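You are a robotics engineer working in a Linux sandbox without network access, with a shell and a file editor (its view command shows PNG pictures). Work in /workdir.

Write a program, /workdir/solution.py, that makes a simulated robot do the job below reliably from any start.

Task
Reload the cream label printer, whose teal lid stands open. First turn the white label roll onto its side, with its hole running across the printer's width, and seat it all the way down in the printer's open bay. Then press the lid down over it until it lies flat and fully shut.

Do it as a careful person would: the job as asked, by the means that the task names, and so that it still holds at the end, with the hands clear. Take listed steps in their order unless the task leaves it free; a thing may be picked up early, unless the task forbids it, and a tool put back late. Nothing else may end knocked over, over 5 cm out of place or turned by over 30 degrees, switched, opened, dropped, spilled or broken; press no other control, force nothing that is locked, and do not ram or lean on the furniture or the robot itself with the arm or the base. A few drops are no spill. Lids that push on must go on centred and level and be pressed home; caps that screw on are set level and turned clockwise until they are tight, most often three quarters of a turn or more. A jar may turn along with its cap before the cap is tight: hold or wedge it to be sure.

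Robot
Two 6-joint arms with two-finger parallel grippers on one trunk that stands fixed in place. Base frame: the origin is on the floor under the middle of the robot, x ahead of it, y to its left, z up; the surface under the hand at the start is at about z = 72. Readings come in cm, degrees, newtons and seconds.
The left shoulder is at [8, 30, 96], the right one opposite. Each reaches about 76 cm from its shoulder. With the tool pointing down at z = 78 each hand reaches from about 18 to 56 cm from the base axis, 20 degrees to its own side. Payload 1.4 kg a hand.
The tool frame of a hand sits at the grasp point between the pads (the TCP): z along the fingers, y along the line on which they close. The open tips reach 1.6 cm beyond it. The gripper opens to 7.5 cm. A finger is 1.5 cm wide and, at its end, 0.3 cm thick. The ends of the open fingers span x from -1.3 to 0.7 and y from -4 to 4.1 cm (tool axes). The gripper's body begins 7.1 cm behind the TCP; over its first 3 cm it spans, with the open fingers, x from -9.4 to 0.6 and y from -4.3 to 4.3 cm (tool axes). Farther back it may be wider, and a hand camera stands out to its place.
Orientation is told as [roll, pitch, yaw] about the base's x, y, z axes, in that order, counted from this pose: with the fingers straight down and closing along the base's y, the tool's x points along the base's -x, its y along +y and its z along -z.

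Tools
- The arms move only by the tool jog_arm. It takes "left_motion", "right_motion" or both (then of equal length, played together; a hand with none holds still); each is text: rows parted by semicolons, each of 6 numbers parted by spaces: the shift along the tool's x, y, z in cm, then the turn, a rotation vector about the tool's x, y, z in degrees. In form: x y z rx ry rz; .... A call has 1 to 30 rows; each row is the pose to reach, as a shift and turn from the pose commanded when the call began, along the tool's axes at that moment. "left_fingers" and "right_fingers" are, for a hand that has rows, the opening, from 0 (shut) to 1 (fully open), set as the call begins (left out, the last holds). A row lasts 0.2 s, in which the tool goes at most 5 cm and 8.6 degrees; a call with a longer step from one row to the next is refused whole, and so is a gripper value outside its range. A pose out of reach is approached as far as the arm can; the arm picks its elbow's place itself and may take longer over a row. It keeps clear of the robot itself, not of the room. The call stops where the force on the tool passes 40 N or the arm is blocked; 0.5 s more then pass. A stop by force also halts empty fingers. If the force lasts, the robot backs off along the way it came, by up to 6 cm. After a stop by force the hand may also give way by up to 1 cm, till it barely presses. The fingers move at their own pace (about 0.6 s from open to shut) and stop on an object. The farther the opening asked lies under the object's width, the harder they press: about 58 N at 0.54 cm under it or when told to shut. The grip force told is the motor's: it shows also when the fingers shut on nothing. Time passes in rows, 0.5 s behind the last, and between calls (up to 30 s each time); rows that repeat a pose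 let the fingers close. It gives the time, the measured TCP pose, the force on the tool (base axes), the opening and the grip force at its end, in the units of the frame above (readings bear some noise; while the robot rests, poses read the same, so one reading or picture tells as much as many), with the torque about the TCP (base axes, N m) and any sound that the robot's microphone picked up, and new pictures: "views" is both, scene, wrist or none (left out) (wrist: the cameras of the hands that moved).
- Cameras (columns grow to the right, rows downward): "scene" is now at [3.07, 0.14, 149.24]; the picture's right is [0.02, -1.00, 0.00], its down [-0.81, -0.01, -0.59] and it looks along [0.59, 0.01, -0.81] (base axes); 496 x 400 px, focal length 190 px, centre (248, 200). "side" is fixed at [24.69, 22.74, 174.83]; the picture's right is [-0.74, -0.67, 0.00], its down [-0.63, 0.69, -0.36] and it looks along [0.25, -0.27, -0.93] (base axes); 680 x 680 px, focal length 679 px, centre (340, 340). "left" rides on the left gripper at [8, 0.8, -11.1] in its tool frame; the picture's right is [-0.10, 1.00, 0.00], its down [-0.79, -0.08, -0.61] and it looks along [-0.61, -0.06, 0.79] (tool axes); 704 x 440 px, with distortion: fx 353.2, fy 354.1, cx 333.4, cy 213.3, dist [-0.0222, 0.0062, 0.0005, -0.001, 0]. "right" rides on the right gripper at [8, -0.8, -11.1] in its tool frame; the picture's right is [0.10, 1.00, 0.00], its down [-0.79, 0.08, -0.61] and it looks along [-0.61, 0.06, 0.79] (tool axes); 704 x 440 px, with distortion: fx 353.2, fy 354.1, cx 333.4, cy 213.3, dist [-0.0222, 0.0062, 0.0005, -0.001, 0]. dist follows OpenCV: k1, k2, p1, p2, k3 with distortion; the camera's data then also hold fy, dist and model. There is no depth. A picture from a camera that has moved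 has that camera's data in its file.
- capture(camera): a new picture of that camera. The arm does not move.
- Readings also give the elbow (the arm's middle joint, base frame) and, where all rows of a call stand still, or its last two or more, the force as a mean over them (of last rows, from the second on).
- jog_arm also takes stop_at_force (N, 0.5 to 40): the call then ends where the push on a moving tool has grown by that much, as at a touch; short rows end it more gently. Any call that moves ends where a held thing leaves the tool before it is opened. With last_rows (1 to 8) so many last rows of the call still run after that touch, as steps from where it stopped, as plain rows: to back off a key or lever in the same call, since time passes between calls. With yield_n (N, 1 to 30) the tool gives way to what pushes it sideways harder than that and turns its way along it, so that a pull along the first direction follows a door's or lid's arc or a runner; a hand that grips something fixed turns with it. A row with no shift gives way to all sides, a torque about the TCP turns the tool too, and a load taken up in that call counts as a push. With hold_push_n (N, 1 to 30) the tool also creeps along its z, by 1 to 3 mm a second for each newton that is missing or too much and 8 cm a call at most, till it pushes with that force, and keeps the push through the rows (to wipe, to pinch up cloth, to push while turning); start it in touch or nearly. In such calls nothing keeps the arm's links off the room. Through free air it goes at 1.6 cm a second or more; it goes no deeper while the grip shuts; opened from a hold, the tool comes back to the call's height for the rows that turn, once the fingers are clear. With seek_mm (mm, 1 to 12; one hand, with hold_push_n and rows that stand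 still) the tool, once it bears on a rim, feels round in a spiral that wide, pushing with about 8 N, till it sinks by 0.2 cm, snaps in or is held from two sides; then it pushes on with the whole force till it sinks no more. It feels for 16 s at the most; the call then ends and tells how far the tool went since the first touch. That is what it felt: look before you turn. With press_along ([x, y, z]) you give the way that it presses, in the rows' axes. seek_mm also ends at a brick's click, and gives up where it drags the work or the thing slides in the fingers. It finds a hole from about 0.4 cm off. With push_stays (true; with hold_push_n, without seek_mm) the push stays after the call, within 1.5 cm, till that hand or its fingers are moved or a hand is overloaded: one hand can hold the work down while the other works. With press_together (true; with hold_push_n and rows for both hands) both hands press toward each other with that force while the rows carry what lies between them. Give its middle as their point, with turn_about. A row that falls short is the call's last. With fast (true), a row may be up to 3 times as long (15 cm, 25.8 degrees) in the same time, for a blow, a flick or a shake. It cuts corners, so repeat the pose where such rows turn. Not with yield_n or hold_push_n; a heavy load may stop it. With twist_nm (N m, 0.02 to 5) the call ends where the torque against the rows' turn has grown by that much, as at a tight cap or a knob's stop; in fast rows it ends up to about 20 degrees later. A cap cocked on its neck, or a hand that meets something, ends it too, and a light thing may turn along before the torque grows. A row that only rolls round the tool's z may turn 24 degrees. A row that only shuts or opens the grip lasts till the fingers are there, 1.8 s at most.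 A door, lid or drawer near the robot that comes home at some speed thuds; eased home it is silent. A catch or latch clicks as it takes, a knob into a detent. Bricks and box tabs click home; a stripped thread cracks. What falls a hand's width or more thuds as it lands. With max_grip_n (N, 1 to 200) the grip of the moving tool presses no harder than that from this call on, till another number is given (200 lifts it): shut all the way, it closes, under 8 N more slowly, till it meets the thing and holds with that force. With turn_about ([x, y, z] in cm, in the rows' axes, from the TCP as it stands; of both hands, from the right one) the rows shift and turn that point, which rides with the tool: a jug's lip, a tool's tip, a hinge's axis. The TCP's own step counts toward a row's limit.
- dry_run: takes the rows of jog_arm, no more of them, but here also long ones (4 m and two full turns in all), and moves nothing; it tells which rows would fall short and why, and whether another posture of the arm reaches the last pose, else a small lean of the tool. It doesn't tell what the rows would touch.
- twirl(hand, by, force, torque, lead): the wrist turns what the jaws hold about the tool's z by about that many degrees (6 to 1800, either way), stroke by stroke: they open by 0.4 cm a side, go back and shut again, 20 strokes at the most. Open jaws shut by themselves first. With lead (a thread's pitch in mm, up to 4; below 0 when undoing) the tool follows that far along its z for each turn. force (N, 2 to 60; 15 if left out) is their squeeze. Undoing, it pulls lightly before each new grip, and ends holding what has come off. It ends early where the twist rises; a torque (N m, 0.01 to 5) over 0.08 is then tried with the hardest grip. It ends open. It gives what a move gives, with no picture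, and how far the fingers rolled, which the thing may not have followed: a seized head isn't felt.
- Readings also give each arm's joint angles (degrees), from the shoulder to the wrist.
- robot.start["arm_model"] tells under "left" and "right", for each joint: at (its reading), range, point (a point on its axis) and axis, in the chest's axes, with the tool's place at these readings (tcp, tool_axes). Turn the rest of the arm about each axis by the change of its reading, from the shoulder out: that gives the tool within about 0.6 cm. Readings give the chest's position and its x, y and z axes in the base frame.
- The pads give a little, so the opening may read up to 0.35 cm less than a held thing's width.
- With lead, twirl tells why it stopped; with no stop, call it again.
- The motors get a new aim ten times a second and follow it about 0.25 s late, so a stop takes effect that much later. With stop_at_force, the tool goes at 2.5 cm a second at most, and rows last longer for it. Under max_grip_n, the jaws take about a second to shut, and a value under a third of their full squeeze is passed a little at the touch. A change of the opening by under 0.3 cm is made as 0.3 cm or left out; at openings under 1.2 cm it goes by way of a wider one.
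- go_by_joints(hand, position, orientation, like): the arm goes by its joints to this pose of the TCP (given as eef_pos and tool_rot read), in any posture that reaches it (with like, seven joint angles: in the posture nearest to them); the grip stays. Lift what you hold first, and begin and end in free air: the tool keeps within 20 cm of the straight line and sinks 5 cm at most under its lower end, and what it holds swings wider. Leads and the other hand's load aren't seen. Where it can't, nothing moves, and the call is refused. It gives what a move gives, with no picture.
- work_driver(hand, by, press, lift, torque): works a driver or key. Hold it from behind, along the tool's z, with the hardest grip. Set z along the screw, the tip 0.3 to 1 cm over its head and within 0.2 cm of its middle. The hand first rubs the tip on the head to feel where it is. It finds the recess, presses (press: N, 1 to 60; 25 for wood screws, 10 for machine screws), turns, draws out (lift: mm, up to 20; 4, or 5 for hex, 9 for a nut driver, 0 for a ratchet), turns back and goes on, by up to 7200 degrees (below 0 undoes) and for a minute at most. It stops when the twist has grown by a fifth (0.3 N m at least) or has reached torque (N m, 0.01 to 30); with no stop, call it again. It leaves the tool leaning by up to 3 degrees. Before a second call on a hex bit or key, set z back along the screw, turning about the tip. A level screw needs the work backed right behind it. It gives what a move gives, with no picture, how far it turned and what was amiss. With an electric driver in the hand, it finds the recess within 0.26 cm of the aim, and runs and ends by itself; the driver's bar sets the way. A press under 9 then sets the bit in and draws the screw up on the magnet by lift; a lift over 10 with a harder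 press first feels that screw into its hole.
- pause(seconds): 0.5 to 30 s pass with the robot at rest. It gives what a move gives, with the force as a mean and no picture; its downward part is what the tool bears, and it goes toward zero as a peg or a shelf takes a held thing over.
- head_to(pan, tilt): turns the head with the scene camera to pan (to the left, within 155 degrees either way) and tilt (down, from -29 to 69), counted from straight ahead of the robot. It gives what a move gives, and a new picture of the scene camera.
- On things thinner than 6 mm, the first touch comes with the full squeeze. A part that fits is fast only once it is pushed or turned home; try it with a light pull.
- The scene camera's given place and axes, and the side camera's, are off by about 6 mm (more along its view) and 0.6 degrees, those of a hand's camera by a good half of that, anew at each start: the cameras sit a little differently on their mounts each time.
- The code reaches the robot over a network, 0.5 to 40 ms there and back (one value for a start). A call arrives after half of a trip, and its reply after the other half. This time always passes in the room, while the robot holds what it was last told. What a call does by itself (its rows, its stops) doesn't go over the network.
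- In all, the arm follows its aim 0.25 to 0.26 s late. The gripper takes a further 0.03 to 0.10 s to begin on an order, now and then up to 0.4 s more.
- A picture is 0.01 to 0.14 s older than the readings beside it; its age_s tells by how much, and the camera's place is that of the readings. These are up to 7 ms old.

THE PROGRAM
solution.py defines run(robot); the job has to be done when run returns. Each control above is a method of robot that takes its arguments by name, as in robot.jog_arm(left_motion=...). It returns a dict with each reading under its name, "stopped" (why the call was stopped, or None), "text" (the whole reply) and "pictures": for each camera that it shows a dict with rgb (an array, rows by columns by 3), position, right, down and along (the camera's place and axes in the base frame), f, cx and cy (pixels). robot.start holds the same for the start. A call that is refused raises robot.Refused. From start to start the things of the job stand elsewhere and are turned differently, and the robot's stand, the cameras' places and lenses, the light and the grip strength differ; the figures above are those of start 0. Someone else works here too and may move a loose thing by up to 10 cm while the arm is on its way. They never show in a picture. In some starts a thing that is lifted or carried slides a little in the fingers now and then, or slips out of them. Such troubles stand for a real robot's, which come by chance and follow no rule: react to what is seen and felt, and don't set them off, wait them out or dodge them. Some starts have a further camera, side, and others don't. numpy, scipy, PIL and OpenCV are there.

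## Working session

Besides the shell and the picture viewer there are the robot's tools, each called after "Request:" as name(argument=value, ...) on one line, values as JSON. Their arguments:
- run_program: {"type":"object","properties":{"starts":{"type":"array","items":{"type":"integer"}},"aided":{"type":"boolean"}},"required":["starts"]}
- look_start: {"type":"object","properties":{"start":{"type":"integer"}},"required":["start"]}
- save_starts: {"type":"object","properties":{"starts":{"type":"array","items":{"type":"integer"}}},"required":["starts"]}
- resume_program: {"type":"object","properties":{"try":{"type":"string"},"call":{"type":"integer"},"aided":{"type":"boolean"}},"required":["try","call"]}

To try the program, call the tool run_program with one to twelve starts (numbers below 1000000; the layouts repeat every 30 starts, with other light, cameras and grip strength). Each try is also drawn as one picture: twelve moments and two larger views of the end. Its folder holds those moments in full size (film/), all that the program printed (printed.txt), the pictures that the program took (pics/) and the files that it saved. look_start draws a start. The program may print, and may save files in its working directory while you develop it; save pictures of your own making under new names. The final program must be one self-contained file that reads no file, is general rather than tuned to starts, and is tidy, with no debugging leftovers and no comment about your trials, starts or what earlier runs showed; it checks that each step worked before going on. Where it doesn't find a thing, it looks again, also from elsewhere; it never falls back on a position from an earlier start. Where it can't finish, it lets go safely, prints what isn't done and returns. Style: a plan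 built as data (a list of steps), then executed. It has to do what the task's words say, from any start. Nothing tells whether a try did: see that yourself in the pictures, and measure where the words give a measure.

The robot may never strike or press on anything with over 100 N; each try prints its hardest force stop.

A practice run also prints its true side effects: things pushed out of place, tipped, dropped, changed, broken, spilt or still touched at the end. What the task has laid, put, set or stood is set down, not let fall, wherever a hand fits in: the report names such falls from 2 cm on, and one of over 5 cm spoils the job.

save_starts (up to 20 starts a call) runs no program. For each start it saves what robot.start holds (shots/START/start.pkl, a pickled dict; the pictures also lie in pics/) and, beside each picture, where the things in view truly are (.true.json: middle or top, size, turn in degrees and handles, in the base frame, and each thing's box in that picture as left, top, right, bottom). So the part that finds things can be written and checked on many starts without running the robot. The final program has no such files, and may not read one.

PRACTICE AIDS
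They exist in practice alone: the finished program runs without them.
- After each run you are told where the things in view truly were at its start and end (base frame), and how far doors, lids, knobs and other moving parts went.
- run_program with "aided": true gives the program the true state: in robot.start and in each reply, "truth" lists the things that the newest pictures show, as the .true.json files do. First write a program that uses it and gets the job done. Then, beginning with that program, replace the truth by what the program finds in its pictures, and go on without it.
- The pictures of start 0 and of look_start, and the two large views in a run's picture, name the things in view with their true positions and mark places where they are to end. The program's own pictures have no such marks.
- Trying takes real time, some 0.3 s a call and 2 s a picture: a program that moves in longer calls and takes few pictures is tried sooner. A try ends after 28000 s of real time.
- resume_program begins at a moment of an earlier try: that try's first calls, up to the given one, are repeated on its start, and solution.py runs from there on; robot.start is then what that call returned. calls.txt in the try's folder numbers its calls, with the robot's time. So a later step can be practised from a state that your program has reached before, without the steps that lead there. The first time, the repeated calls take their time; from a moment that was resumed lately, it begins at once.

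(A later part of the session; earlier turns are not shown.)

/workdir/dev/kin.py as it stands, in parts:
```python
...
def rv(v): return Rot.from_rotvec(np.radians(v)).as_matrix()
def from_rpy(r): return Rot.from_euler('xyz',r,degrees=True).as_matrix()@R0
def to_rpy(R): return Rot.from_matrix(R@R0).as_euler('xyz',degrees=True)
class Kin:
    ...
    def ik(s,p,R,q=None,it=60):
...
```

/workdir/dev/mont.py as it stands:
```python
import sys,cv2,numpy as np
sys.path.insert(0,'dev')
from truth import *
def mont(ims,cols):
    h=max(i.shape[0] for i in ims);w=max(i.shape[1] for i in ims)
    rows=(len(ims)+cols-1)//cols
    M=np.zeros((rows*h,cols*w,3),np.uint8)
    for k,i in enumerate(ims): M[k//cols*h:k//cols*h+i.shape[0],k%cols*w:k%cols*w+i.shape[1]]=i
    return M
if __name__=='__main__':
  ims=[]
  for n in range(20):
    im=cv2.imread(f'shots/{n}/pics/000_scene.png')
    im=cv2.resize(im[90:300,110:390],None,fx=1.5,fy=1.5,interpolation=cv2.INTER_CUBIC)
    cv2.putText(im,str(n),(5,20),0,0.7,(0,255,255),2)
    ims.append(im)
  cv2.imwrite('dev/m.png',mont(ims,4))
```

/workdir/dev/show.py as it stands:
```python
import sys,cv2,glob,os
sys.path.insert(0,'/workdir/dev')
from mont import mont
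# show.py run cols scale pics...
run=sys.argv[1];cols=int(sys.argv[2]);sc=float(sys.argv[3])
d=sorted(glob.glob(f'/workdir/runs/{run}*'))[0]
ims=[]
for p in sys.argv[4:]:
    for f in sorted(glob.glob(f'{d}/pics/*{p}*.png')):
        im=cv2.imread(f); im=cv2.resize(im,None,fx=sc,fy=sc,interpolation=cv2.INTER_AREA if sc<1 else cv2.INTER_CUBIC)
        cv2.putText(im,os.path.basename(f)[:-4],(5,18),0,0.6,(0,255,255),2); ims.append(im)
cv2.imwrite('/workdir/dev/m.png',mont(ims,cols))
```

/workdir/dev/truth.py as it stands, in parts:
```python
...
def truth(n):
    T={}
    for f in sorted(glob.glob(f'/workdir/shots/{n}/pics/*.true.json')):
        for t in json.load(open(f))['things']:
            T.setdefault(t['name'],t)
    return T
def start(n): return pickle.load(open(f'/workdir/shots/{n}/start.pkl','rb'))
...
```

View /workdir/dev/m.png

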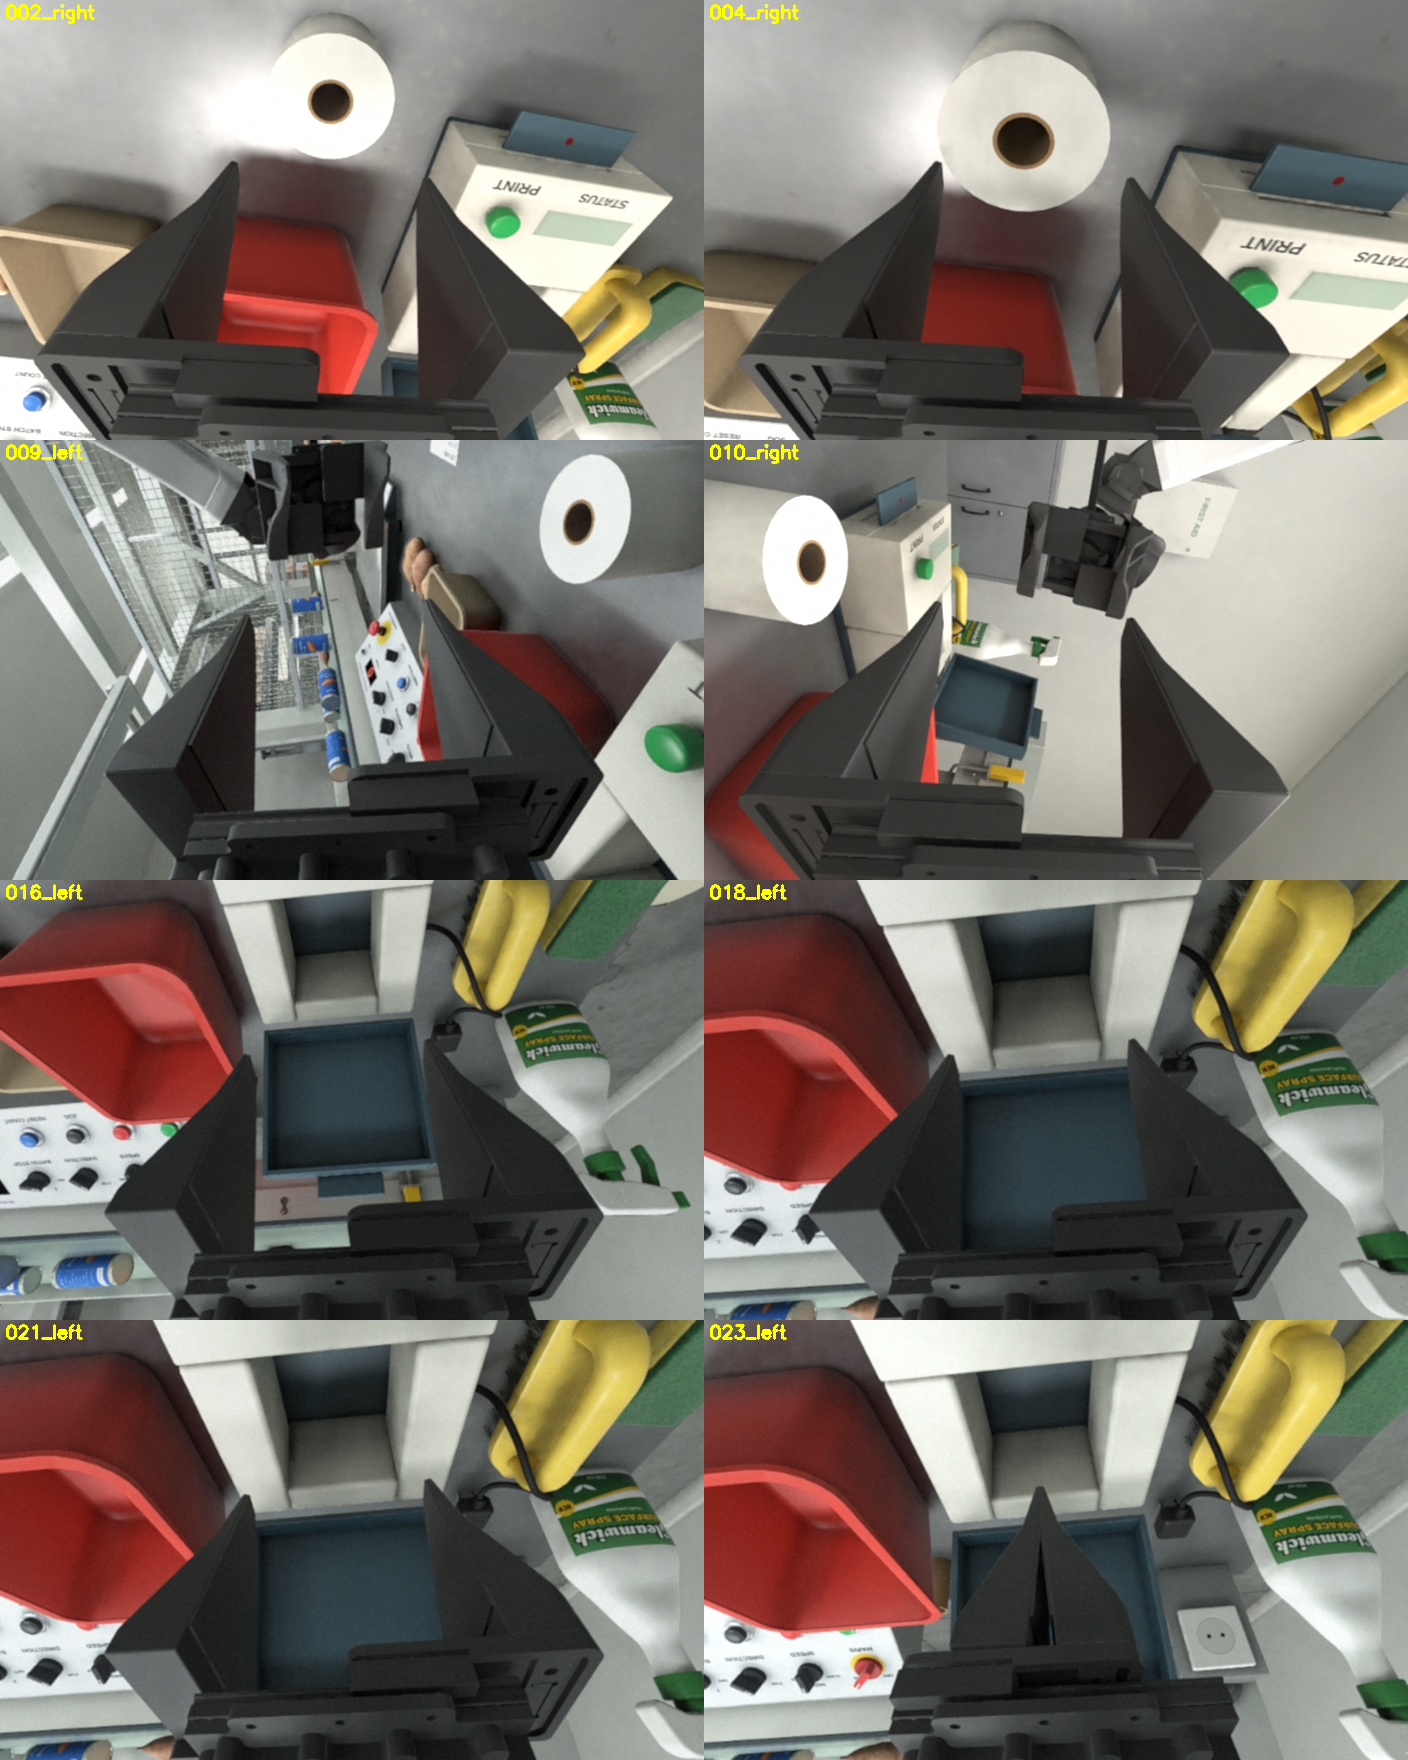

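```bash
cd /workdir; grep -n refused runs/003_start0/printed.txt | cut -c1-400; cat > dev/lib0.py <<'E'
import pickle
class Bot:
    def __init__(s,robot):
        s.robot=robot; s.last=robot.start; s.truth=None; s.log=[]
        s.kin={h:Kin(robot.start,h) for h in('left','right')} if 'arm_model' in robot.start else None
        s.cmd={h:s.pose(h) for h in('left','right')}
        s.note(robot.start)
    def note(s,r):
        if 'left_eef_pos' in r: s.last=r
        if r.get('truth'): s.truth={t['name']:t for t in r['truth']}
        return r
    def pose(s,h): return np.array(s.last[h+'_eef_pos']),from_rpy(s.last[h+'_tool_rot'])
    def say(s,h,tag=''):
        r=s.last;p,R=s.cmd[h]
        print(f"{tag:10s} t={r['clock']} cmd",np.round(p,2),np.round(to_rpy(R),1),'at',r[h+'_eef_pos'],r[h+'_tool_rot'],'F',r[h+'_ft_force'],'w',r[h+'_gripper_width'],r[h+'_finger_force'],'q',r[h+'_joint angles'],'stop',r['stopped'], r.get('sound',''))
    def path(s,h,poses,fingers=None,**kw):
        for i in range(0,len(poses),30):
            p0,R0_=s.cmd[h]; rows=[]
            for p,R in poses[i:i+30]:
                rows.append(' '.join('%.3f'%v for v in np.r_[R0_.T@(p-p0),Rot.from_matrix(R0_.T@R).as_rotvec(degrees=True)]))
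            a={h+'_motion':';'.join(rows),**kw}
            if fingers is not None: a[h+'_fingers']=fingers
            r=s.note(s.robot.jog_arm(**a))
            s.cmd[h]=poses[i:i+30][-1]
            if r['stopped']:
                s.cmd[h]=s.pose(h); break
        return r
    def line(s,a,b,lin=3,ang=7):
        (p0,Ra),(p1,Rb)=a,b; p1=np.array(p1,float)
        w=Rot.from_matrix(Ra.T@Rb).as_rotvec(degrees=True)
        n=max(1,int(np.ceil(max(np.linalg.norm(p1-p0)/lin,np.linalg.norm(w)/ang))))
        return [(p0+(p1-p0)*k/n,Ra@rv(w*k/n)) for k in range(1,n+1)]
    def move(s,h,p,R=None,lin=3,ang=7,hold=0,**kw):
        R=s.cmd[h][1] if R is None else R
        L=s.line(s.cmd[h],(p,R),lin,ang)
        return s.path(h,L+L[-1:]*hold,**kw)
    def grip(s,h,f,n=4,**kw): return s.path(h,[s.cmd[h]]*n,fingers=f,**kw)
    def go(s,h,p,R,**kw):
        r=s.note(s.robot.go_by_joints(hand=h,position=list(map(float,p)),orientation=list(map(float,to_rpy(R))),**kw)); s.cmd[h]=(np.array(p,float),R); return r
    def settle(s,h,p,R,n=4,tol=0.06,gain=1.0,verbose=True):
        for i in range(n):
            pm,Rm=s.pose(h); e=np.array(p)-pm; w=Rot.from_matrix(R@Rm.T).as_rotvec(degrees=True)
            if verbose: print('   err',np.round(e,2),np.round(w,1))
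            if np.linalg.norm(e)<tol and np.linalg.norm(w)<0.4: break
            s.move(h,s.cmd[h][0]+gain*e,rv(gain*w)@s.cmd[h][1])
    def cap(s,c):
        r=s.note(s.robot.capture(camera=c)); return r['pictures'][c]
    def roll(s):
        s.cap('side'); t=s.truth.get('label roll'); print('   ROLL',{k:v for k,v in t.items() if k not in('name','box')} if t else None); return t
E
cat > dev/e1.py <<'E'
def run(robot):
    b=Bot(robot); h='right'
    c=np.array(b.truth['label roll']['centre']); pr=np.array(b.truth['label printer']['centre'])
    R=from_rpy([0,0,0])
    g=np.array([c[0]-0.3,c[1]+2.6,79.2+1.6+1.5])
    b.move(h,g+[0,0,5],R,fingers=0.7); b.say(h,'over')
    b.move(h,g,R); b.say(h,'near'); b.settle(h,g,R,n=7); b.cap(h)
    b.move(h,b.cmd[h][0]-[0,0,3.7],lin=0.7,stop_at_force=12); b.say(h,'in'); b.cap(h); b.roll()
    b.grip(h,0); b.say(h,'grip'); b.cap(h); b.roll()
    b.move(h,b.cmd[h][0]+[0,0,3.5],lin=1.5); b.say(h,'lift'); b.roll()
    t=np.array([pr[0]-14,pr[1]-20,82])
    b.move(h,t,from_rpy([85,0,0]),lin=2,ang=6); b.say(h,'turned'); b.cap(h); b.roll()
    b.move(h,t-[0,0,2.5],lin=0.5); b.say(h,'down'); b.roll()
    for i in range(4):
        b.move(h,b.cmd[h][0]-[0,0,0.5],lin=0.5,hold=2); b.say(h,'down'); b.roll()
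    b.cap(h);b.cap('scene')
    b.grip(h,0.5); b.say(h,'open'); b.roll(); b.cap(h)
    b.move(h,b.cmd[h][0]-4*b.cmd[h][1][:,2],lin=1); b.say(h,'out'); b.roll(); b.cap(h)
    b.note(robot.pause(seconds=5)); b.roll()
    b.note(robot.pause(seconds=5)); b.roll()
E
cat dev/kin.py dev/lib0.py dev/e1.py > solution.py
```

```text
182:refused left [48, 12, 92] [0, 0, 0] it found no way there; nothing moved
```

Request:
run_program(starts=[0], aided=true)

```text
start 0: the program ran to its end; ended at 35 s after 39 calls; force stops 0; side effects: label roll is still touched; picture: runs/004_start0/film.png
truly, at the start (base frame, cm): label roll middle [39.1, -5.7, 75.6], turned -168.0 degrees; roll bay top [56.5, 12.0, 73.2], turned -90.0 degrees; printer lid middle [67.5, 12.0, 87.9], turned to 100.0 degrees (shut 0.0, open 100.0); print button middle [44.8, 7.8, 81.4], slid to -0.0 (shut 0.0, open 0.3); scrubbing brush middle [60.7, 28.0, 76.2], turned 0.0 degrees; label printer middle [51.0, 12.0, 76.2], turned -90.0 degrees; lot card middle [40.0, -50.0, 72.0], turned -90.0 degrees; sponge middle [59.0, 38.0, 73.6]; label printer cord middle [64.2, 25.6, 76.9]; pulp punnet middle [65.0, -27.0, 75.2], turned -92.0 degrees; stamp drawer middle [41.8, -32.0, 59.3], slid to 0.0 (shut 0.0, open 38.0); sweet potato middle [65.0, -41.1, 74.2], turned 6.0 degrees; sweet potato middle [65.0, -47.6, 74.3], turned 2.0 degrees; label drawer middle [41.8, 14.5, 59.3], slid to 0.0 (shut 0.0, open 38.0); red cull tub middle [64.5, -8.0, 78.0], turned -90.0 degrees; sweet potato middle [65.0, -53.9, 74.3], turned -2.0 degrees
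truly, at the end (base frame, cm): label roll middle [37.4, -7.1, 76.0], turned -178.0 degrees; roll bay top [56.5, 12.0, 73.2], turned -90.0 degrees; printer lid middle [67.5, 12.0, 87.9], turned to 100.0 degrees (shut 0.0, open 100.0); print button middle [44.8, 7.8, 81.4], slid to -0.0 (shut 0.0, open 0.3); scrubbing brush middle [60.7, 28.0, 76.2], turned 0.0 degrees; label printer middle [51.0, 12.0, 76.2], turned -90.0 degrees; sponge middle [59.0, 38.0, 73.6]; label printer cord middle [64.2, 25.6, 76.9]; red cull tub middle [64.5, -8.0, 78.0], turned -90.0 degrees; stamp drawer middle [41.8, -32.0, 59.3], slid to 0.0 (shut 0.0, open 38.0); pulp punnet middle [65.0, -27.0, 75.2], turned -92.0 degrees; label drawer middle [41.8, 14.5, 59.3], slid to 0.0 (shut 0.0, open 38.0); spray bottle middle [75.0, 39.0, 85.5], turned -90.0 degrees; label printer plug middle [75.0, 26.0, 74.1], turned -90.0 degrees; lot card middle [40.0, -50.0, 72.0], turned -90.0 degrees; sweet potato middle [65.0, -41.1, 74.2], turned 6.0 degrees
truly, parts that move: printer lid turns from 0 (shut) to 100 (open) degrees: 100 at the start, 100 to 100 on the way, 100 at the end; print button slides from 0 (shut) to 3 (open) mm: -0 at the start, -0 to -0 on the way, -0 at the end; stamp drawer slides from 0 (shut) to 380 (open) mm: 0 at the start, 0 to 0 on the way, 0 at the end; label drawer slides from 0 (shut) to 380 (open) mm: 0 at the start, 0 to 0 on the way, 0 at the end; spray bottle trigger turns from 0 (shut) to 20 (open) degrees: -0 at the start, -0 to -0 on the way, -0 at the end
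.4, -58.9, 12.8, 59.8] stop None 
   ROLL {'centre': [38.1, -3.4, 78.0], 'size': [8.0, 8.0, 7.2], 'yaw': -179.0, 'tilt': 85, 'foot_top_z': [72.9, 83.0]}
down       t=15.7 cmd [37.  -8.  79.5] [85.  0.  0.] at [37.11, -7.96, 79.61] [84.2, 0.4, -0.9] F [-1.7, -0.5, 2.1] w 3.05 58.1 q [8.8, 58.4, 0.0, 124.3, -61.3, 11.3, 59.6] stop None 
   ROLL {'centre': [37.8, -3.5, 76.3], 'size': [8.0, 8.0, 7.2], 'yaw': -178.0, 'tilt': 85, 'foot_top_z': [71.2, 81.3]}
down       t=16.9 cmd [37. -8. 79.] [85.  0.  0.] at [37.05, -7.96, 79.49] [84.8, -0.6, -0.2] F [-2.5, 0.4, 3.4] w 3.05 57.8 q [8.8, 59.3, 0.0, 123.7, -63.0, 10.4, 59.8] stop None 
   ROLL {'centre': [37.8, -3.4, 76.2], 'size': [8.0, 8.0, 7.2], 'yaw': -178.0, 'tilt': 86, 'foot_top_z': [71.2, 81.3]}
down       t=18.1 cmd [37.  -8.  78.5] [85.  0.  0.] at [37.08, -7.9, 79.36] [85.4, -1.0, 0.6] F [-1.5, -0.8, 4.2] w 3.05 57.6 q [8.9, 60.2, 0.0, 122.9, -64.0, 9.5, 60.3] stop None 
   ROLL {'centre': [37.8, -3.4, 76.2], 'size': [8.0, 8.0, 7.2], 'yaw': -177.0, 'tilt': 87, 'foot_top_z': [71.2, 81.2]}
down       t=19.2 cmd [37. -8. 78.] [85.  0.  0.] at [37.11, -7.94, 79.23] [86.0, -1.6, 1.4] F [0.2, -1.4, 6.4] w 3.05 58.1 q [8.8, 61.0, 0.0, 122.0, -64.9, 8.5, 60.6] stop None 
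   ROLL {'centre': [37.8, -3.4, 76.2], 'size': [8.0, 8.0, 7.2], 'yaw': -176.0, 'tilt': 87, 'foot_top_z': [71.1, 81.2]}
down       t=20.4 cmd [37.  -8.  77.5] [85.  0.  0.] at [37.1, -7.93, 79.08] [86.5, -2.3, 2.0] F [-0.4, -1.6, 7.2] w 3.05 57.9 q [8.9, 62.0, 0.0, 121.3, -66.8, 7.8, 61.4] stop None 
   ROLL {'centre': [37.8, -3.4, 76.1], 'size': [8.0, 8.0, 7.2], 'yaw': -176.0, 'tilt': 88, 'foot_top_z': [71.1, 81.1]}
open       t=22.0 cmd [37.  -8.  77.5] [85.  0.  0.] at [36.79, -7.99, 78.56] [86.6, -1.1, 2.2] F [-0.3, 0.7, 4.7] w 3.78 3.1 q [8.8, 63.2, 0.0, 121.2, -67.0, 7.5, 61.8] stop None 
   ROLL {'centre': [37.6, -3.5, 76.0], 'size': [8.0, 8.0, 7.2], 'yaw': -176.0, 'tilt': 90, 'foot_top_z': [71.0, 81.0]}
out        t=23.8 cmd [ 37.   -11.98  77.85] [85.  0.  0.] at [36.63, -11.73, 78.62] [87.5, 0.4, 1.7] F [0.6, 2.7, -0.4] w 3.78 2.1 q [2.9, 58.2, 0.0, 117.2, -20.6, 2.8, 25.7] stop None 
   ROLL {'centre': [37.4, -7.1, 76.0], 'size': [8.0, 8.0, 7.2], 'yaw': -178.0, 'tilt': 90, 'foot_top_z': [71.1, 80.9]}
   ROLL {'centre': [37.4, -7.1, 76.0], 'size': [8.0, 8.0, 7.2], 'yaw': -178.0, 'tilt': 90, 'foot_top_z': [71.1, 80.9]}
   ROLL {'centre': [37.4, -7.1, 76.0], 'size': [8.0, 8.0, 7.2], 'yaw': -178.0, 'tilt': 90, 'foot_top_z': [71.1, 80.9]}
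```

```bash
cd /workdir; head -24 runs/004_start0/printed.txt; ls runs/004_start0/pics | grep png | tr '\n' ' '; python3 dev/show.py 004 3 0.8 '0[0-9][1-9]_right' '0[1-9]0_right'
```

```text
over       t=2.6 cmd [38.8 -3.1 87.3] [0. 0. 0.] at [38.95, -3.44, 87.45] [0.4, -0.5, 0.1] F [-5.2, -6.0, -1.1] w 5.29 0.0 q [35.4, 44.7, 0.0, 66.5, 68.2, 90.0, 35.4] stop None 
near       t=3.5 cmd [38.8 -3.1 82.3] [0. 0. 0.] at [39.12, -3.16, 82.77] [0.5, -0.7, 0.1] F [-0.5, -1.5, 2.3] w 5.29 0.0 q [35.6, 47.7, 0.0, 72.0, 59.5, 90.0, 35.5] stop None 
   err [-0.32  0.06 -0.47] [-0.5  0.7 -0.1]
   err [ 0.13 -0.01  0.15] [ 0.1 -0.2  0.2]
   err [0.1  0.01 0.14] [ 0.2 -0.2 -0. ]
   err [-0.05  0.    0.03] [ 0.1 -0.   0.1]
in         t=7.7 cmd [38.71 -3.04 78.42] [-0.2  0.3  0.1] at [38.83, -2.84, 80.19] [0.3, -0.5, 0.0] F [1.6, 0.9, 5.8] w 5.29 0.1 q [36.1, 49.9, 0.0, 74.1, 55.4, 90.1, 36.1] stop None 
   ROLL {'centre': [39.1, -5.7, 75.6], 'size': [8.0, 8.0, 7.2], 'yaw': -168.0, 'tilt': 0, 'foot_top_z': [72.0, 79.2]}
grip       t=9.3 cmd [38.71 -3.04 78.42] [-0.2  0.3  0.1] at [38.7, -2.94, 80.0] [0.1, 0.0, 0.0] F [2.5, 2.3, 6.1] w 3.08 58.4 q [36.1, 50.2, 0.0, 74.2, 55.5, 89.9, 36.1] stop None 
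   ROLL {'centre': [39.2, -5.8, 75.6], 'size': [8.0, 8.0, 7.2], 'yaw': -165.0, 'tilt': 0, 'foot_top_z': [72.0, 79.2]}
lift       t=10.6 cmd [38.71 -3.04 81.92] [-0.2  0.3  0.1] at [38.42, -3.2, 80.68] [-0.6, 1.0, 0.0] F [-3.5, -3.4, -4.2] w 3.05 58.0 q [36.0, 50.0, 0.0, 73.1, 58.1, 89.9, 36.0] stop None 
   ROLL {'centre': [38.8, -6.0, 76.1], 'size': [8.0, 8.0, 7.2], 'yaw': -166.0, 'tilt': 3, 'foot_top_z': [72.3, 79.9]}
turned     t=14.1 cmd [37. -8. 82.] [85.  0.  0.] at [37.34, -7.89, 81.38] [83.4, 0.4, -2.2] F [0.5, -1.2, -0.8] w 3.05 58.4 q [8.8, 53.7, 0.0, 126.4, -58.9, 12.8, 59.8] stop None 
   ROLL {'centre': [38.1, -3.4, 78.0], 'size': [8.0, 8.0, 7.2], 'yaw': -179.0, 'tilt': 85, 'foot_top_z': [72.9, 83.0]}
down       t=15.7 cmd [37.  -8.  79.5] [85.  0.  0.] at [37.11, -7.96, 79.61] [84.2, 0.4, -0.9] F [-1.7, -0.5, 2.1] w 3.05 58.1 q [8.8, 58.4, 0.0, 124.3, -61.3, 11.3, 59.6] stop None 
   ROLL {'centre': [37.8, -3.5, 76.3], 'size': [8.0, 8.0, 7.2], 'yaw': -178.0, 'tilt': 85, 'foot_top_z': [71.2, 81.3]}
down       t=16.9 cmd [37. -8. 79.] [85.  0.  0.] at [37.05, -7.96, 79.49] [84.8, -0.6, -0.2] F [-2.5, 0.4, 3.4] w 3.05 57.8 q [8.8, 59.3, 0.0, 123.7, -63.0, 10.4, 59.8] stop None 
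   ROLL {'centre': [37.8, -3.4, 76.2], 'size': [8.0, 8.0, 7.2], 'yaw': -178.0, 'tilt': 86, 'foot_top_z': [71.2, 81.3]}
down       t=18.1 cmd [37.  -8.  78.5] [85.  0.  0.] at [37.08, -7.9, 79.36] [85.4, -1.0, 0.6] F [-1.5, -0.8, 4.2] w 3.05 57.6 q [8.9, 60.2, 0.0, 122.9, -64.0, 9.5, 60.3] stop None 
   ROLL {'centre': [37.8, -3.4, 76.2], 'size': [8.0, 8.0, 7.2], 'yaw': -177.0, 'tilt': 87, 'foot_top_z': [71.2, 81.2]}
down       t=19.2 cmd [37. -8. 78.] [85.  0.  0.] at [37.11, -7.94, 79.23] [86.0, -1.6, 1.4] F [0.2, -1.4, 6.4] w 3.05 58.1 q [8.8, 61.0, 0.0, 122.0, -64.9, 8.5, 60.6] stop None 
   ROLL {'centre': [37.8, -3.4, 76.2], 'size': [8.0, 8.0, 7.2], 'yaw': -176.0, 'tilt': 87, 'foot_top_z': [71.1, 81.2]}
down       t=20.4 cmd [37.  -8.  77.5] [85.  0.  0.] at [37.1, -7.93, 79.08] [86.5, -2.3, 2.0] F [-0.4, -1.6, 7.2] w 3.05 57.9 q [8.9, 62.0, 0.0, 121.3, -66.8, 7.8, 61.4] stop None 
   ROLL {'centre': [37.8, -3.4, 76.1], 'size': [8.0, 8.0, 7.2], 'yaw': -176.0, 'tilt': 88, 'foot_top_z': [71.1, 81.1]}
000_left.png 000_right.png 000_scene.png 000_side.png 007_right.png 009_right.png 010_side.png 012_right.png 013_side.png 015_side.png 018_right.png 019_side.png 021_side.png 023_side.png 025_side.png 028_side.png 030_side.png 031_right.png 032_scene.png 034_side.png 035_right.png 037_side.png 038_right.png 041_side.png 044_side.png 
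```

View /workdir/dev/m.png

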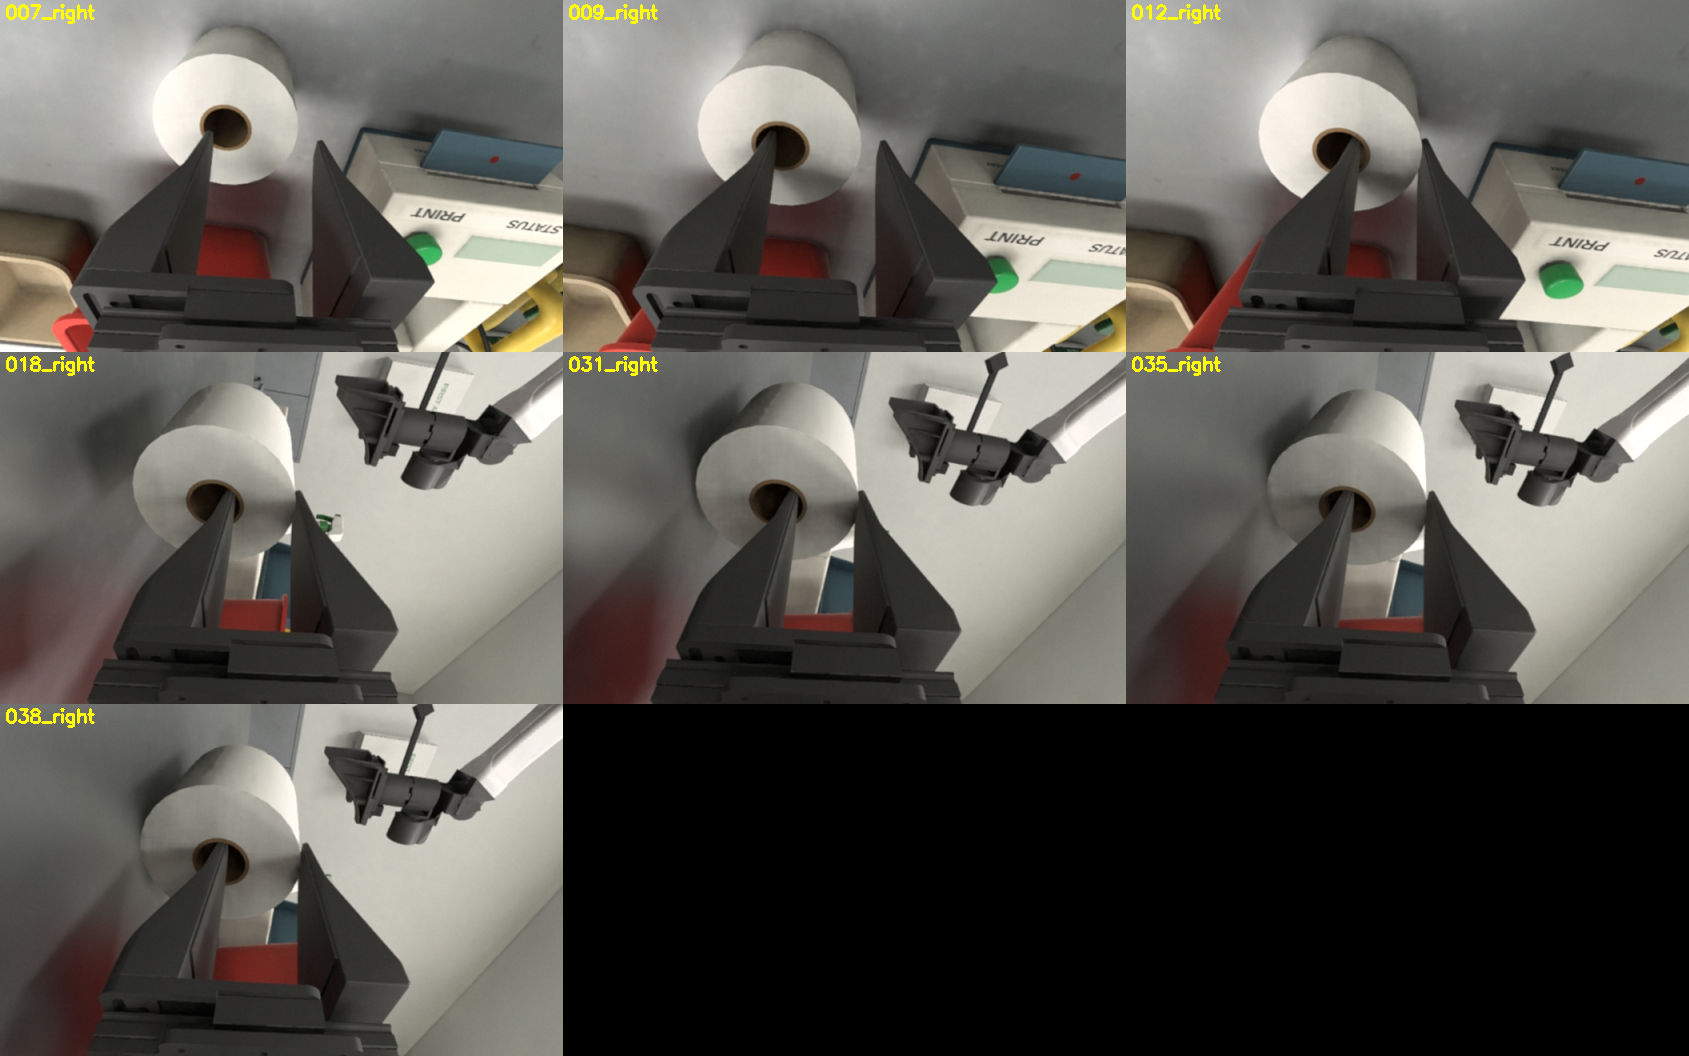

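View /workdir/runs/004_start0/film.png

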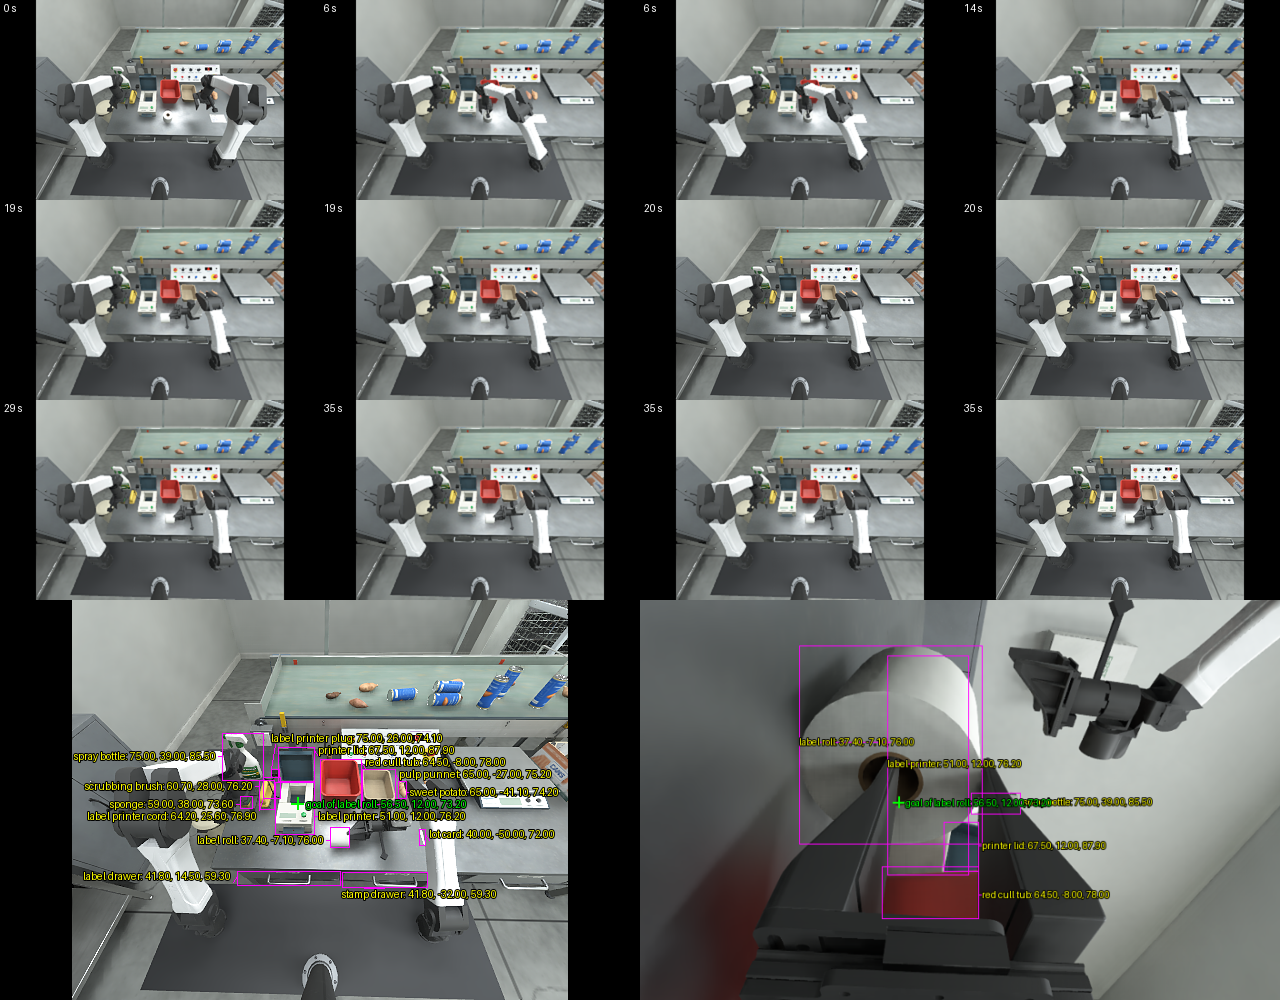

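```bash
cd /workdir; cat > dev/e2.py <<'E'
def run(robot):
    b=Bot(robot)
    # right camera looks at left finger side-on
    b.go('right',[38,-13,100],from_rpy([85,0,0]))
    b.go('left',[40,0,98],from_rpy([0,0,0])); b.say('left')
    b.cap('right')
    b.move('left',[40,-2,98],fingers=0,hold=4); b.say('left'); b.cap('right'); b.cap('left')
    b.move('left',[40,0,98],from_rpy([0,0,-70]),hold=1); b.say('left'); b.cap('right')
    b.grip('left',1); b.cap('right'); b.say('left')
    b.say('right')
E
cat dev/kin.py dev/lib0.py dev/e2.py > solution.py
```

```text
(no output)
```

Request:
run_program(starts=[0])

```text
start 0: the program crashed; ended at 1 s after 2 calls; force stops 0; side effects: none; picture: runs/005_start0/film.png
truly, at the start (base frame, cm): label roll middle [39.1, -5.7, 75.6], turned -168.0 degrees; roll bay top [56.5, 12.0, 73.2], turned -90.0 degrees; printer lid middle [67.5, 12.0, 87.9], turned to 100.0 degrees (shut 0.0, open 100.0); print button middle [44.8, 7.8, 81.4], slid to -0.0 (shut 0.0, open 0.3); scrubbing brush middle [60.7, 28.0, 76.2], turned 0.0 degrees; label printer middle [51.0, 12.0, 76.2], turned -90.0 degrees; lot card middle [40.0, -50.0, 72.0], turned -90.0 degrees; sponge middle [59.0, 38.0, 73.6]; label printer cord middle [64.2, 25.6, 76.9]; pulp punnet middle [65.0, -27.0, 75.2], turned -92.0 degrees; stamp drawer middle [41.8, -32.0, 59.3], slid to 0.0 (shut 0.0, open 38.0); sweet potato middle [65.0, -41.1, 74.2], turned 6.0 degrees; sweet potato middle [65.0, -47.6, 74.3], turned 2.0 degrees; label drawer middle [41.8, 14.5, 59.3], slid to 0.0 (shut 0.0, open 38.0); red cull tub middle [64.5, -8.0, 78.0], turned -90.0 degrees; sweet potato middle [65.0, -53.9, 74.3], turned -2.0 degrees
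truly, at the end (base frame, cm): label roll middle [39.1, -5.7, 75.6], turned -168.0 degrees; roll bay top [56.5, 12.0, 73.2], turned -90.0 degrees; printer lid middle [67.5, 12.0, 87.9], turned to 100.0 degrees (shut 0.0, open 100.0); print button middle [44.8, 7.8, 81.4], slid to -0.0 (shut 0.0, open 0.3); scrubbing brush middle [60.7, 28.0, 76.2], turned 0.0 degrees; label printer middle [51.0, 12.0, 76.2], turned -90.0 degrees; sponge middle [59.0, 38.0, 73.6]; label printer cord middle [64.2, 25.6, 76.9]; label drawer middle [41.8, 14.5, 59.3], slid to 0.0 (shut 0.0, open 38.0); red cull tub middle [64.5, -8.0, 78.0], turned -90.0 degrees; spray bottle middle [75.0, 39.0, 85.5], turned -90.0 degrees; label printer plug middle [75.0, 26.0, 74.1], turned -90.0 degrees; spray bottle trigger middle [75.0, 42.7, 94.5], turned to -0.0 degrees (shut 0.0, open 20.0); pulp punnet middle [65.0, -27.0, 75.2], turned -92.0 degrees; stamp drawer middle [41.8, -32.0, 59.3], slid to 0.0 (shut 0.0, open 38.0)
truly, parts that move: printer lid turns from 0 (shut) to 100 (open) degrees: 100 at the start, 100 to 100 on the way, 100 at the end; print button slides from 0 (shut) to 3 (open) mm: -0 at the start, -0 to -0 on the way, -0 at the end; stamp drawer slides from 0 (shut) to 380 (open) mm: 0 at the start, 0 to 0 on the way, 0 at the end; label drawer slides from 0 (shut) to 380 (open) mm: 0 at the start, 0 to 0 on the way, 0 at the end; spray bottle trigger turns from 0 (shut) to 20 (open) degrees: -0 at the start, -0 to -0 on the way, -0 at the end
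Traceback (most recent call last):
  File "solution.py", line 86, in run
    b.go('left',[40,0,98],from_rpy([0,0,0])); b.say('left')
    ~~~~^^^^^^^^^^^^^^^^^^^^^^^^^^^^^^^^^^^^
  File "solution.py", line 71, in go
    r=s.note(s.robot.go_by_joints(hand=h,position=list(map(float,p)),orientation=list(map(float,to_rpy(R))),**kw)); s.cmd[h]=(np.array(p,float),R); return r
             ~~~~~~~~~~~~~~~~~~~~^^^^^^^^^^^^^^^^^^^^^^^^^^^^^^^^^^^^^^^^^^^^^^^^^^^^^^^^^^^^^^^^^^^^^^^^^^^^^^^^
Refused: it found no way there; nothing moved
```

```bash
cd /workdir; cat > dev/a.py <<'E'
import sys; sys.path.insert(0,'dev')
from kin import *; from truth import *
s=start(0); K={h:Kin(s,h) for h in('left','right')}
for h,p,o in [('left',[40,0,98],[0,0,0]),('left',[33,3,92],[0,0,0]),('left',[33,3,92],[0,0,-70]),('left',[48,12,92],[0,0,0]),('right',[31,-11,94],[85,0,0])]:
    q,e=K[h].ik(np.array(p),from_rpy(o)); print(h,p,o,q.round(1),round(e,2))
# max height for pitch, vs. reach (left arm, straight ahead)
for pitch in (0,-10,-20,-30,-45):
    row=[]
    for r in range(15,75,5):
        zs=[z for z in range(74,120,2) if K['left'].ik(np.array([6+r,30,z]),from_rpy([0,pitch,0]))[1]<0.05]
        row.append((r,zs[0],zs[-1]) if zs else (r,))
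    print(pitch,row)
E
python3 dev/a.py
sed -i "s/\[38,-13,100\]/[31,-11,94]/; s/\[40,0,98\]/[33,3,92]/g; s/\[40,-2,98\]/[33,1,92]/" dev/e2.py; cat dev/kin.py dev/lib0.py dev/e2.py > solution.py
```

```text
left [40, 0, 98] [0, 0, 0] [38.  53.1 26.5 86.  89.9 38.1] 9.22
left [33, 3, 92] [0, 0, 0] [40.7 32.7 76.  71.3 90.  40.7] 0.0
left [33, 3, 92] [0, 0, -70] [ 47.5  34.7  72.9  72.4  90.  -22.5] 0.0
left [48, 12, 92] [0, 0, 0] [21.2 65.8 15.7 88.  90.  21.2] 4.97
right [31, -11, 94] [85, 0, 0] [  4.7  16.8 141.1 -21.1   6.9  43.5] 0.0
0 [(15, 74, 102), (20, 74, 102), (25, 74, 102), (30, 74, 102), (35, 74, 100), (40, 74, 96), (45, 74, 90), (50,), (55,), (60,), (65,), (70,)]
-10 [(15, 74, 104), (20, 74, 106), (25, 74, 106), (30, 74, 106), (35, 74, 104), (40, 74, 102), (45, 74, 98), (50, 74, 90), (55,), (60,), (65,), (70,)]
-20 [(15, 74, 108), (20, 74, 110), (25, 74, 110), (30, 74, 110), (35, 74, 110), (40, 74, 108), (45, 74, 104), (50, 74, 98), (55, 74, 88), (60,), (65,), (70,)]
-30 [(15, 80, 112), (20, 74, 114), (25, 74, 114), (30, 74, 116), (35, 74, 114), (40, 74, 112), (45, 74, 110), (50, 74, 106), (55, 74, 98), (60, 74, 86), (65,), (70,)]
-45 [(15, 86, 118), (20, 84, 118), (25, 74, 118), (30, 74, 118), (35, 74, 118), (40, 74, 118), (45, 74, 118), (50, 74, 114), (55, 74, 108), (60, 74, 102), (65, 74, 92), (70,)]
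```

Request:
run_program(starts=[0], aided=true)

```text
start 0: the program ran to its end; ended at 9 s after 10 calls; force stops 0; side effects: none; picture: runs/006_start0/film.png
truly, at the start (base frame, cm): label roll middle [39.1, -5.7, 75.6], turned -168.0 degrees; roll bay top [56.5, 12.0, 73.2], turned -90.0 degrees; printer lid middle [67.5, 12.0, 87.9], turned to 100.0 degrees (shut 0.0, open 100.0); print button middle [44.8, 7.8, 81.4], slid to -0.0 (shut 0.0, open 0.3); scrubbing brush middle [60.7, 28.0, 76.2], turned 0.0 degrees; label printer middle [51.0, 12.0, 76.2], turned -90.0 degrees; lot card middle [40.0, -50.0, 72.0], turned -90.0 degrees; sponge middle [59.0, 38.0, 73.6]; label printer cord middle [64.2, 25.6, 76.9]; pulp punnet middle [65.0, -27.0, 75.2], turned -92.0 degrees; stamp drawer middle [41.8, -32.0, 59.3], slid to 0.0 (shut 0.0, open 38.0); sweet potato middle [65.0, -41.1, 74.2], turned 6.0 degrees; sweet potato middle [65.0, -47.6, 74.3], turned 2.0 degrees; label drawer middle [41.8, 14.5, 59.3], slid to 0.0 (shut 0.0, open 38.0); red cull tub middle [64.5, -8.0, 78.0], turned -90.0 degrees; sweet potato middle [65.0, -53.9, 74.3], turned -2.0 degrees
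truly, at the end (base frame, cm): label roll middle [39.1, -5.7, 75.6], turned -168.0 degrees; roll bay top [56.5, 12.0, 73.2], turned -90.0 degrees; printer lid middle [67.5, 12.0, 87.9], turned to 100.0 degrees (shut 0.0, open 100.0); print button middle [44.8, 7.8, 81.4], slid to -0.0 (shut 0.0, open 0.3); label printer middle [51.0, 12.0, 76.2], turned -90.0 degrees; label drawer middle [41.8, 14.5, 59.3], slid to 0.0 (shut 0.0, open 38.0); red cull tub middle [64.5, -8.0, 78.0], turned -90.0 degrees; scrubbing brush middle [60.7, 28.0, 76.2], turned 0.0 degrees; label printer cord middle [64.2, 25.6, 76.9]; stamp drawer middle [41.8, -32.0, 59.3], slid to 0.0 (shut 0.0, open 38.0); pulp punnet middle [65.0, -27.0, 75.2], turned -92.0 degrees
truly, parts that move: printer lid turns from 0 (shut) to 100 (open) degrees: 100 at the start, 100 to 100 on the way, 100 at the end; print button slides from 0 (shut) to 3 (open) mm: -0 at the start, -0 to -0 on the way, -0 at the end; stamp drawer slides from 0 (shut) to 380 (open) mm: 0 at the start, 0 to 0 on the way, 0 at the end; label drawer slides from 0 (shut) to 380 (open) mm: 0 at the start, 0 to 0 on the way, 0 at the end
           t=2.5 cmd [33.  3. 92.] [0. 0. 0.] at [32.83, 2.81, 92.19] [-0.8, -0.3, -0.7] F [-4.1, 2.5, -0.9] w 7.51 0.1 q [40.9, 32.0, 0.0, 76.6, 70.6, 89.6, 40.2] stop None 
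           t=4.1 cmd [33.  1. 92.] [0. 0. 0.] at [32.9, 1.06, 92.09] [-0.5, -0.2, 0.2] F [-2.3, 3.2, -1.3] w 0.0 45.0 q [42.7, 35.3, 0.0, 71.8, 72.5, 89.8, 42.9] stop None 
           t=7.1 cmd [33.  3. 92.] [  0.   0. -70.] at [33.19, 3.02, 91.55] [-0.2, 0.6, -69.3] F [2.5, -3.1, 0.9] w 0.0 44.4 q [47.3, 35.8, 0.0, 72.2, 72.6, 90.0, -22.1] stop None 
           t=8.9 cmd [33.  3. 92.] [  0.   0. -70.] at [33.11, 3.11, 91.58] [-0.2, 0.6, -69.5] F [2.7, -2.4, 0.4] w 7.48 0.1 q [47.3, 35.6, 0.0, 72.5, 72.5, 90.0, -22.3] stop None 
           t=8.9 cmd [ 31. -11.  94.] [85.  0.  0.] at [31.23, -11.05, 93.76] [84.5, 0.1, -0.6] F [2.9, -0.6, -0.9] w 7.51 0.1 q [4.6, 17.1, 0.0, 141.1, -21.5, 7.5, 43.6] stop None
```

```bash
cd /workdir; cat runs/006*/printed.txt; python3 dev/show.py 006 2 1.2 '0[0-9][1-9]_right' '0[1-9]0_right' '0[0-9][1-9]_left'
```

```text
           t=2.5 cmd [33.  3. 92.] [0. 0. 0.] at [32.83, 2.81, 92.19] [-0.8, -0.3, -0.7] F [-4.1, 2.5, -0.9] w 7.51 0.1 q [40.9, 32.0, 0.0, 76.6, 70.6, 89.6, 40.2] stop None 
           t=4.1 cmd [33.  1. 92.] [0. 0. 0.] at [32.9, 1.06, 92.09] [-0.5, -0.2, 0.2] F [-2.3, 3.2, -1.3] w 0.0 45.0 q [42.7, 35.3, 0.0, 71.8, 72.5, 89.8, 42.9] stop None 
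           t=7.1 cmd [33.  3. 92.] [  0.   0. -70.] at [33.19, 3.02, 91.55] [-0.2, 0.6, -69.3] F [2.5, -3.1, 0.9] w 0.0 44.4 q [47.3, 35.8, 0.0, 72.2, 72.6, 90.0, -22.1] stop None 
           t=8.9 cmd [33.  3. 92.] [  0.   0. -70.] at [33.11, 3.11, 91.58] [-0.2, 0.6, -69.5] F [2.7, -2.4, 0.4] w 7.48 0.1 q [47.3, 35.6, 0.0, 72.5, 72.5, 90.0, -22.3] stop None 
           t=8.9 cmd [ 31. -11.  94.] [85.  0.  0.] at [31.23, -11.05, 93.76] [84.5, 0.1, -0.6] F [2.9, -0.6, -0.9] w 7.51 0.1 q [4.6, 17.1, 0.0, 141.1, -21.5, 7.5, 43.6] stop None 
```

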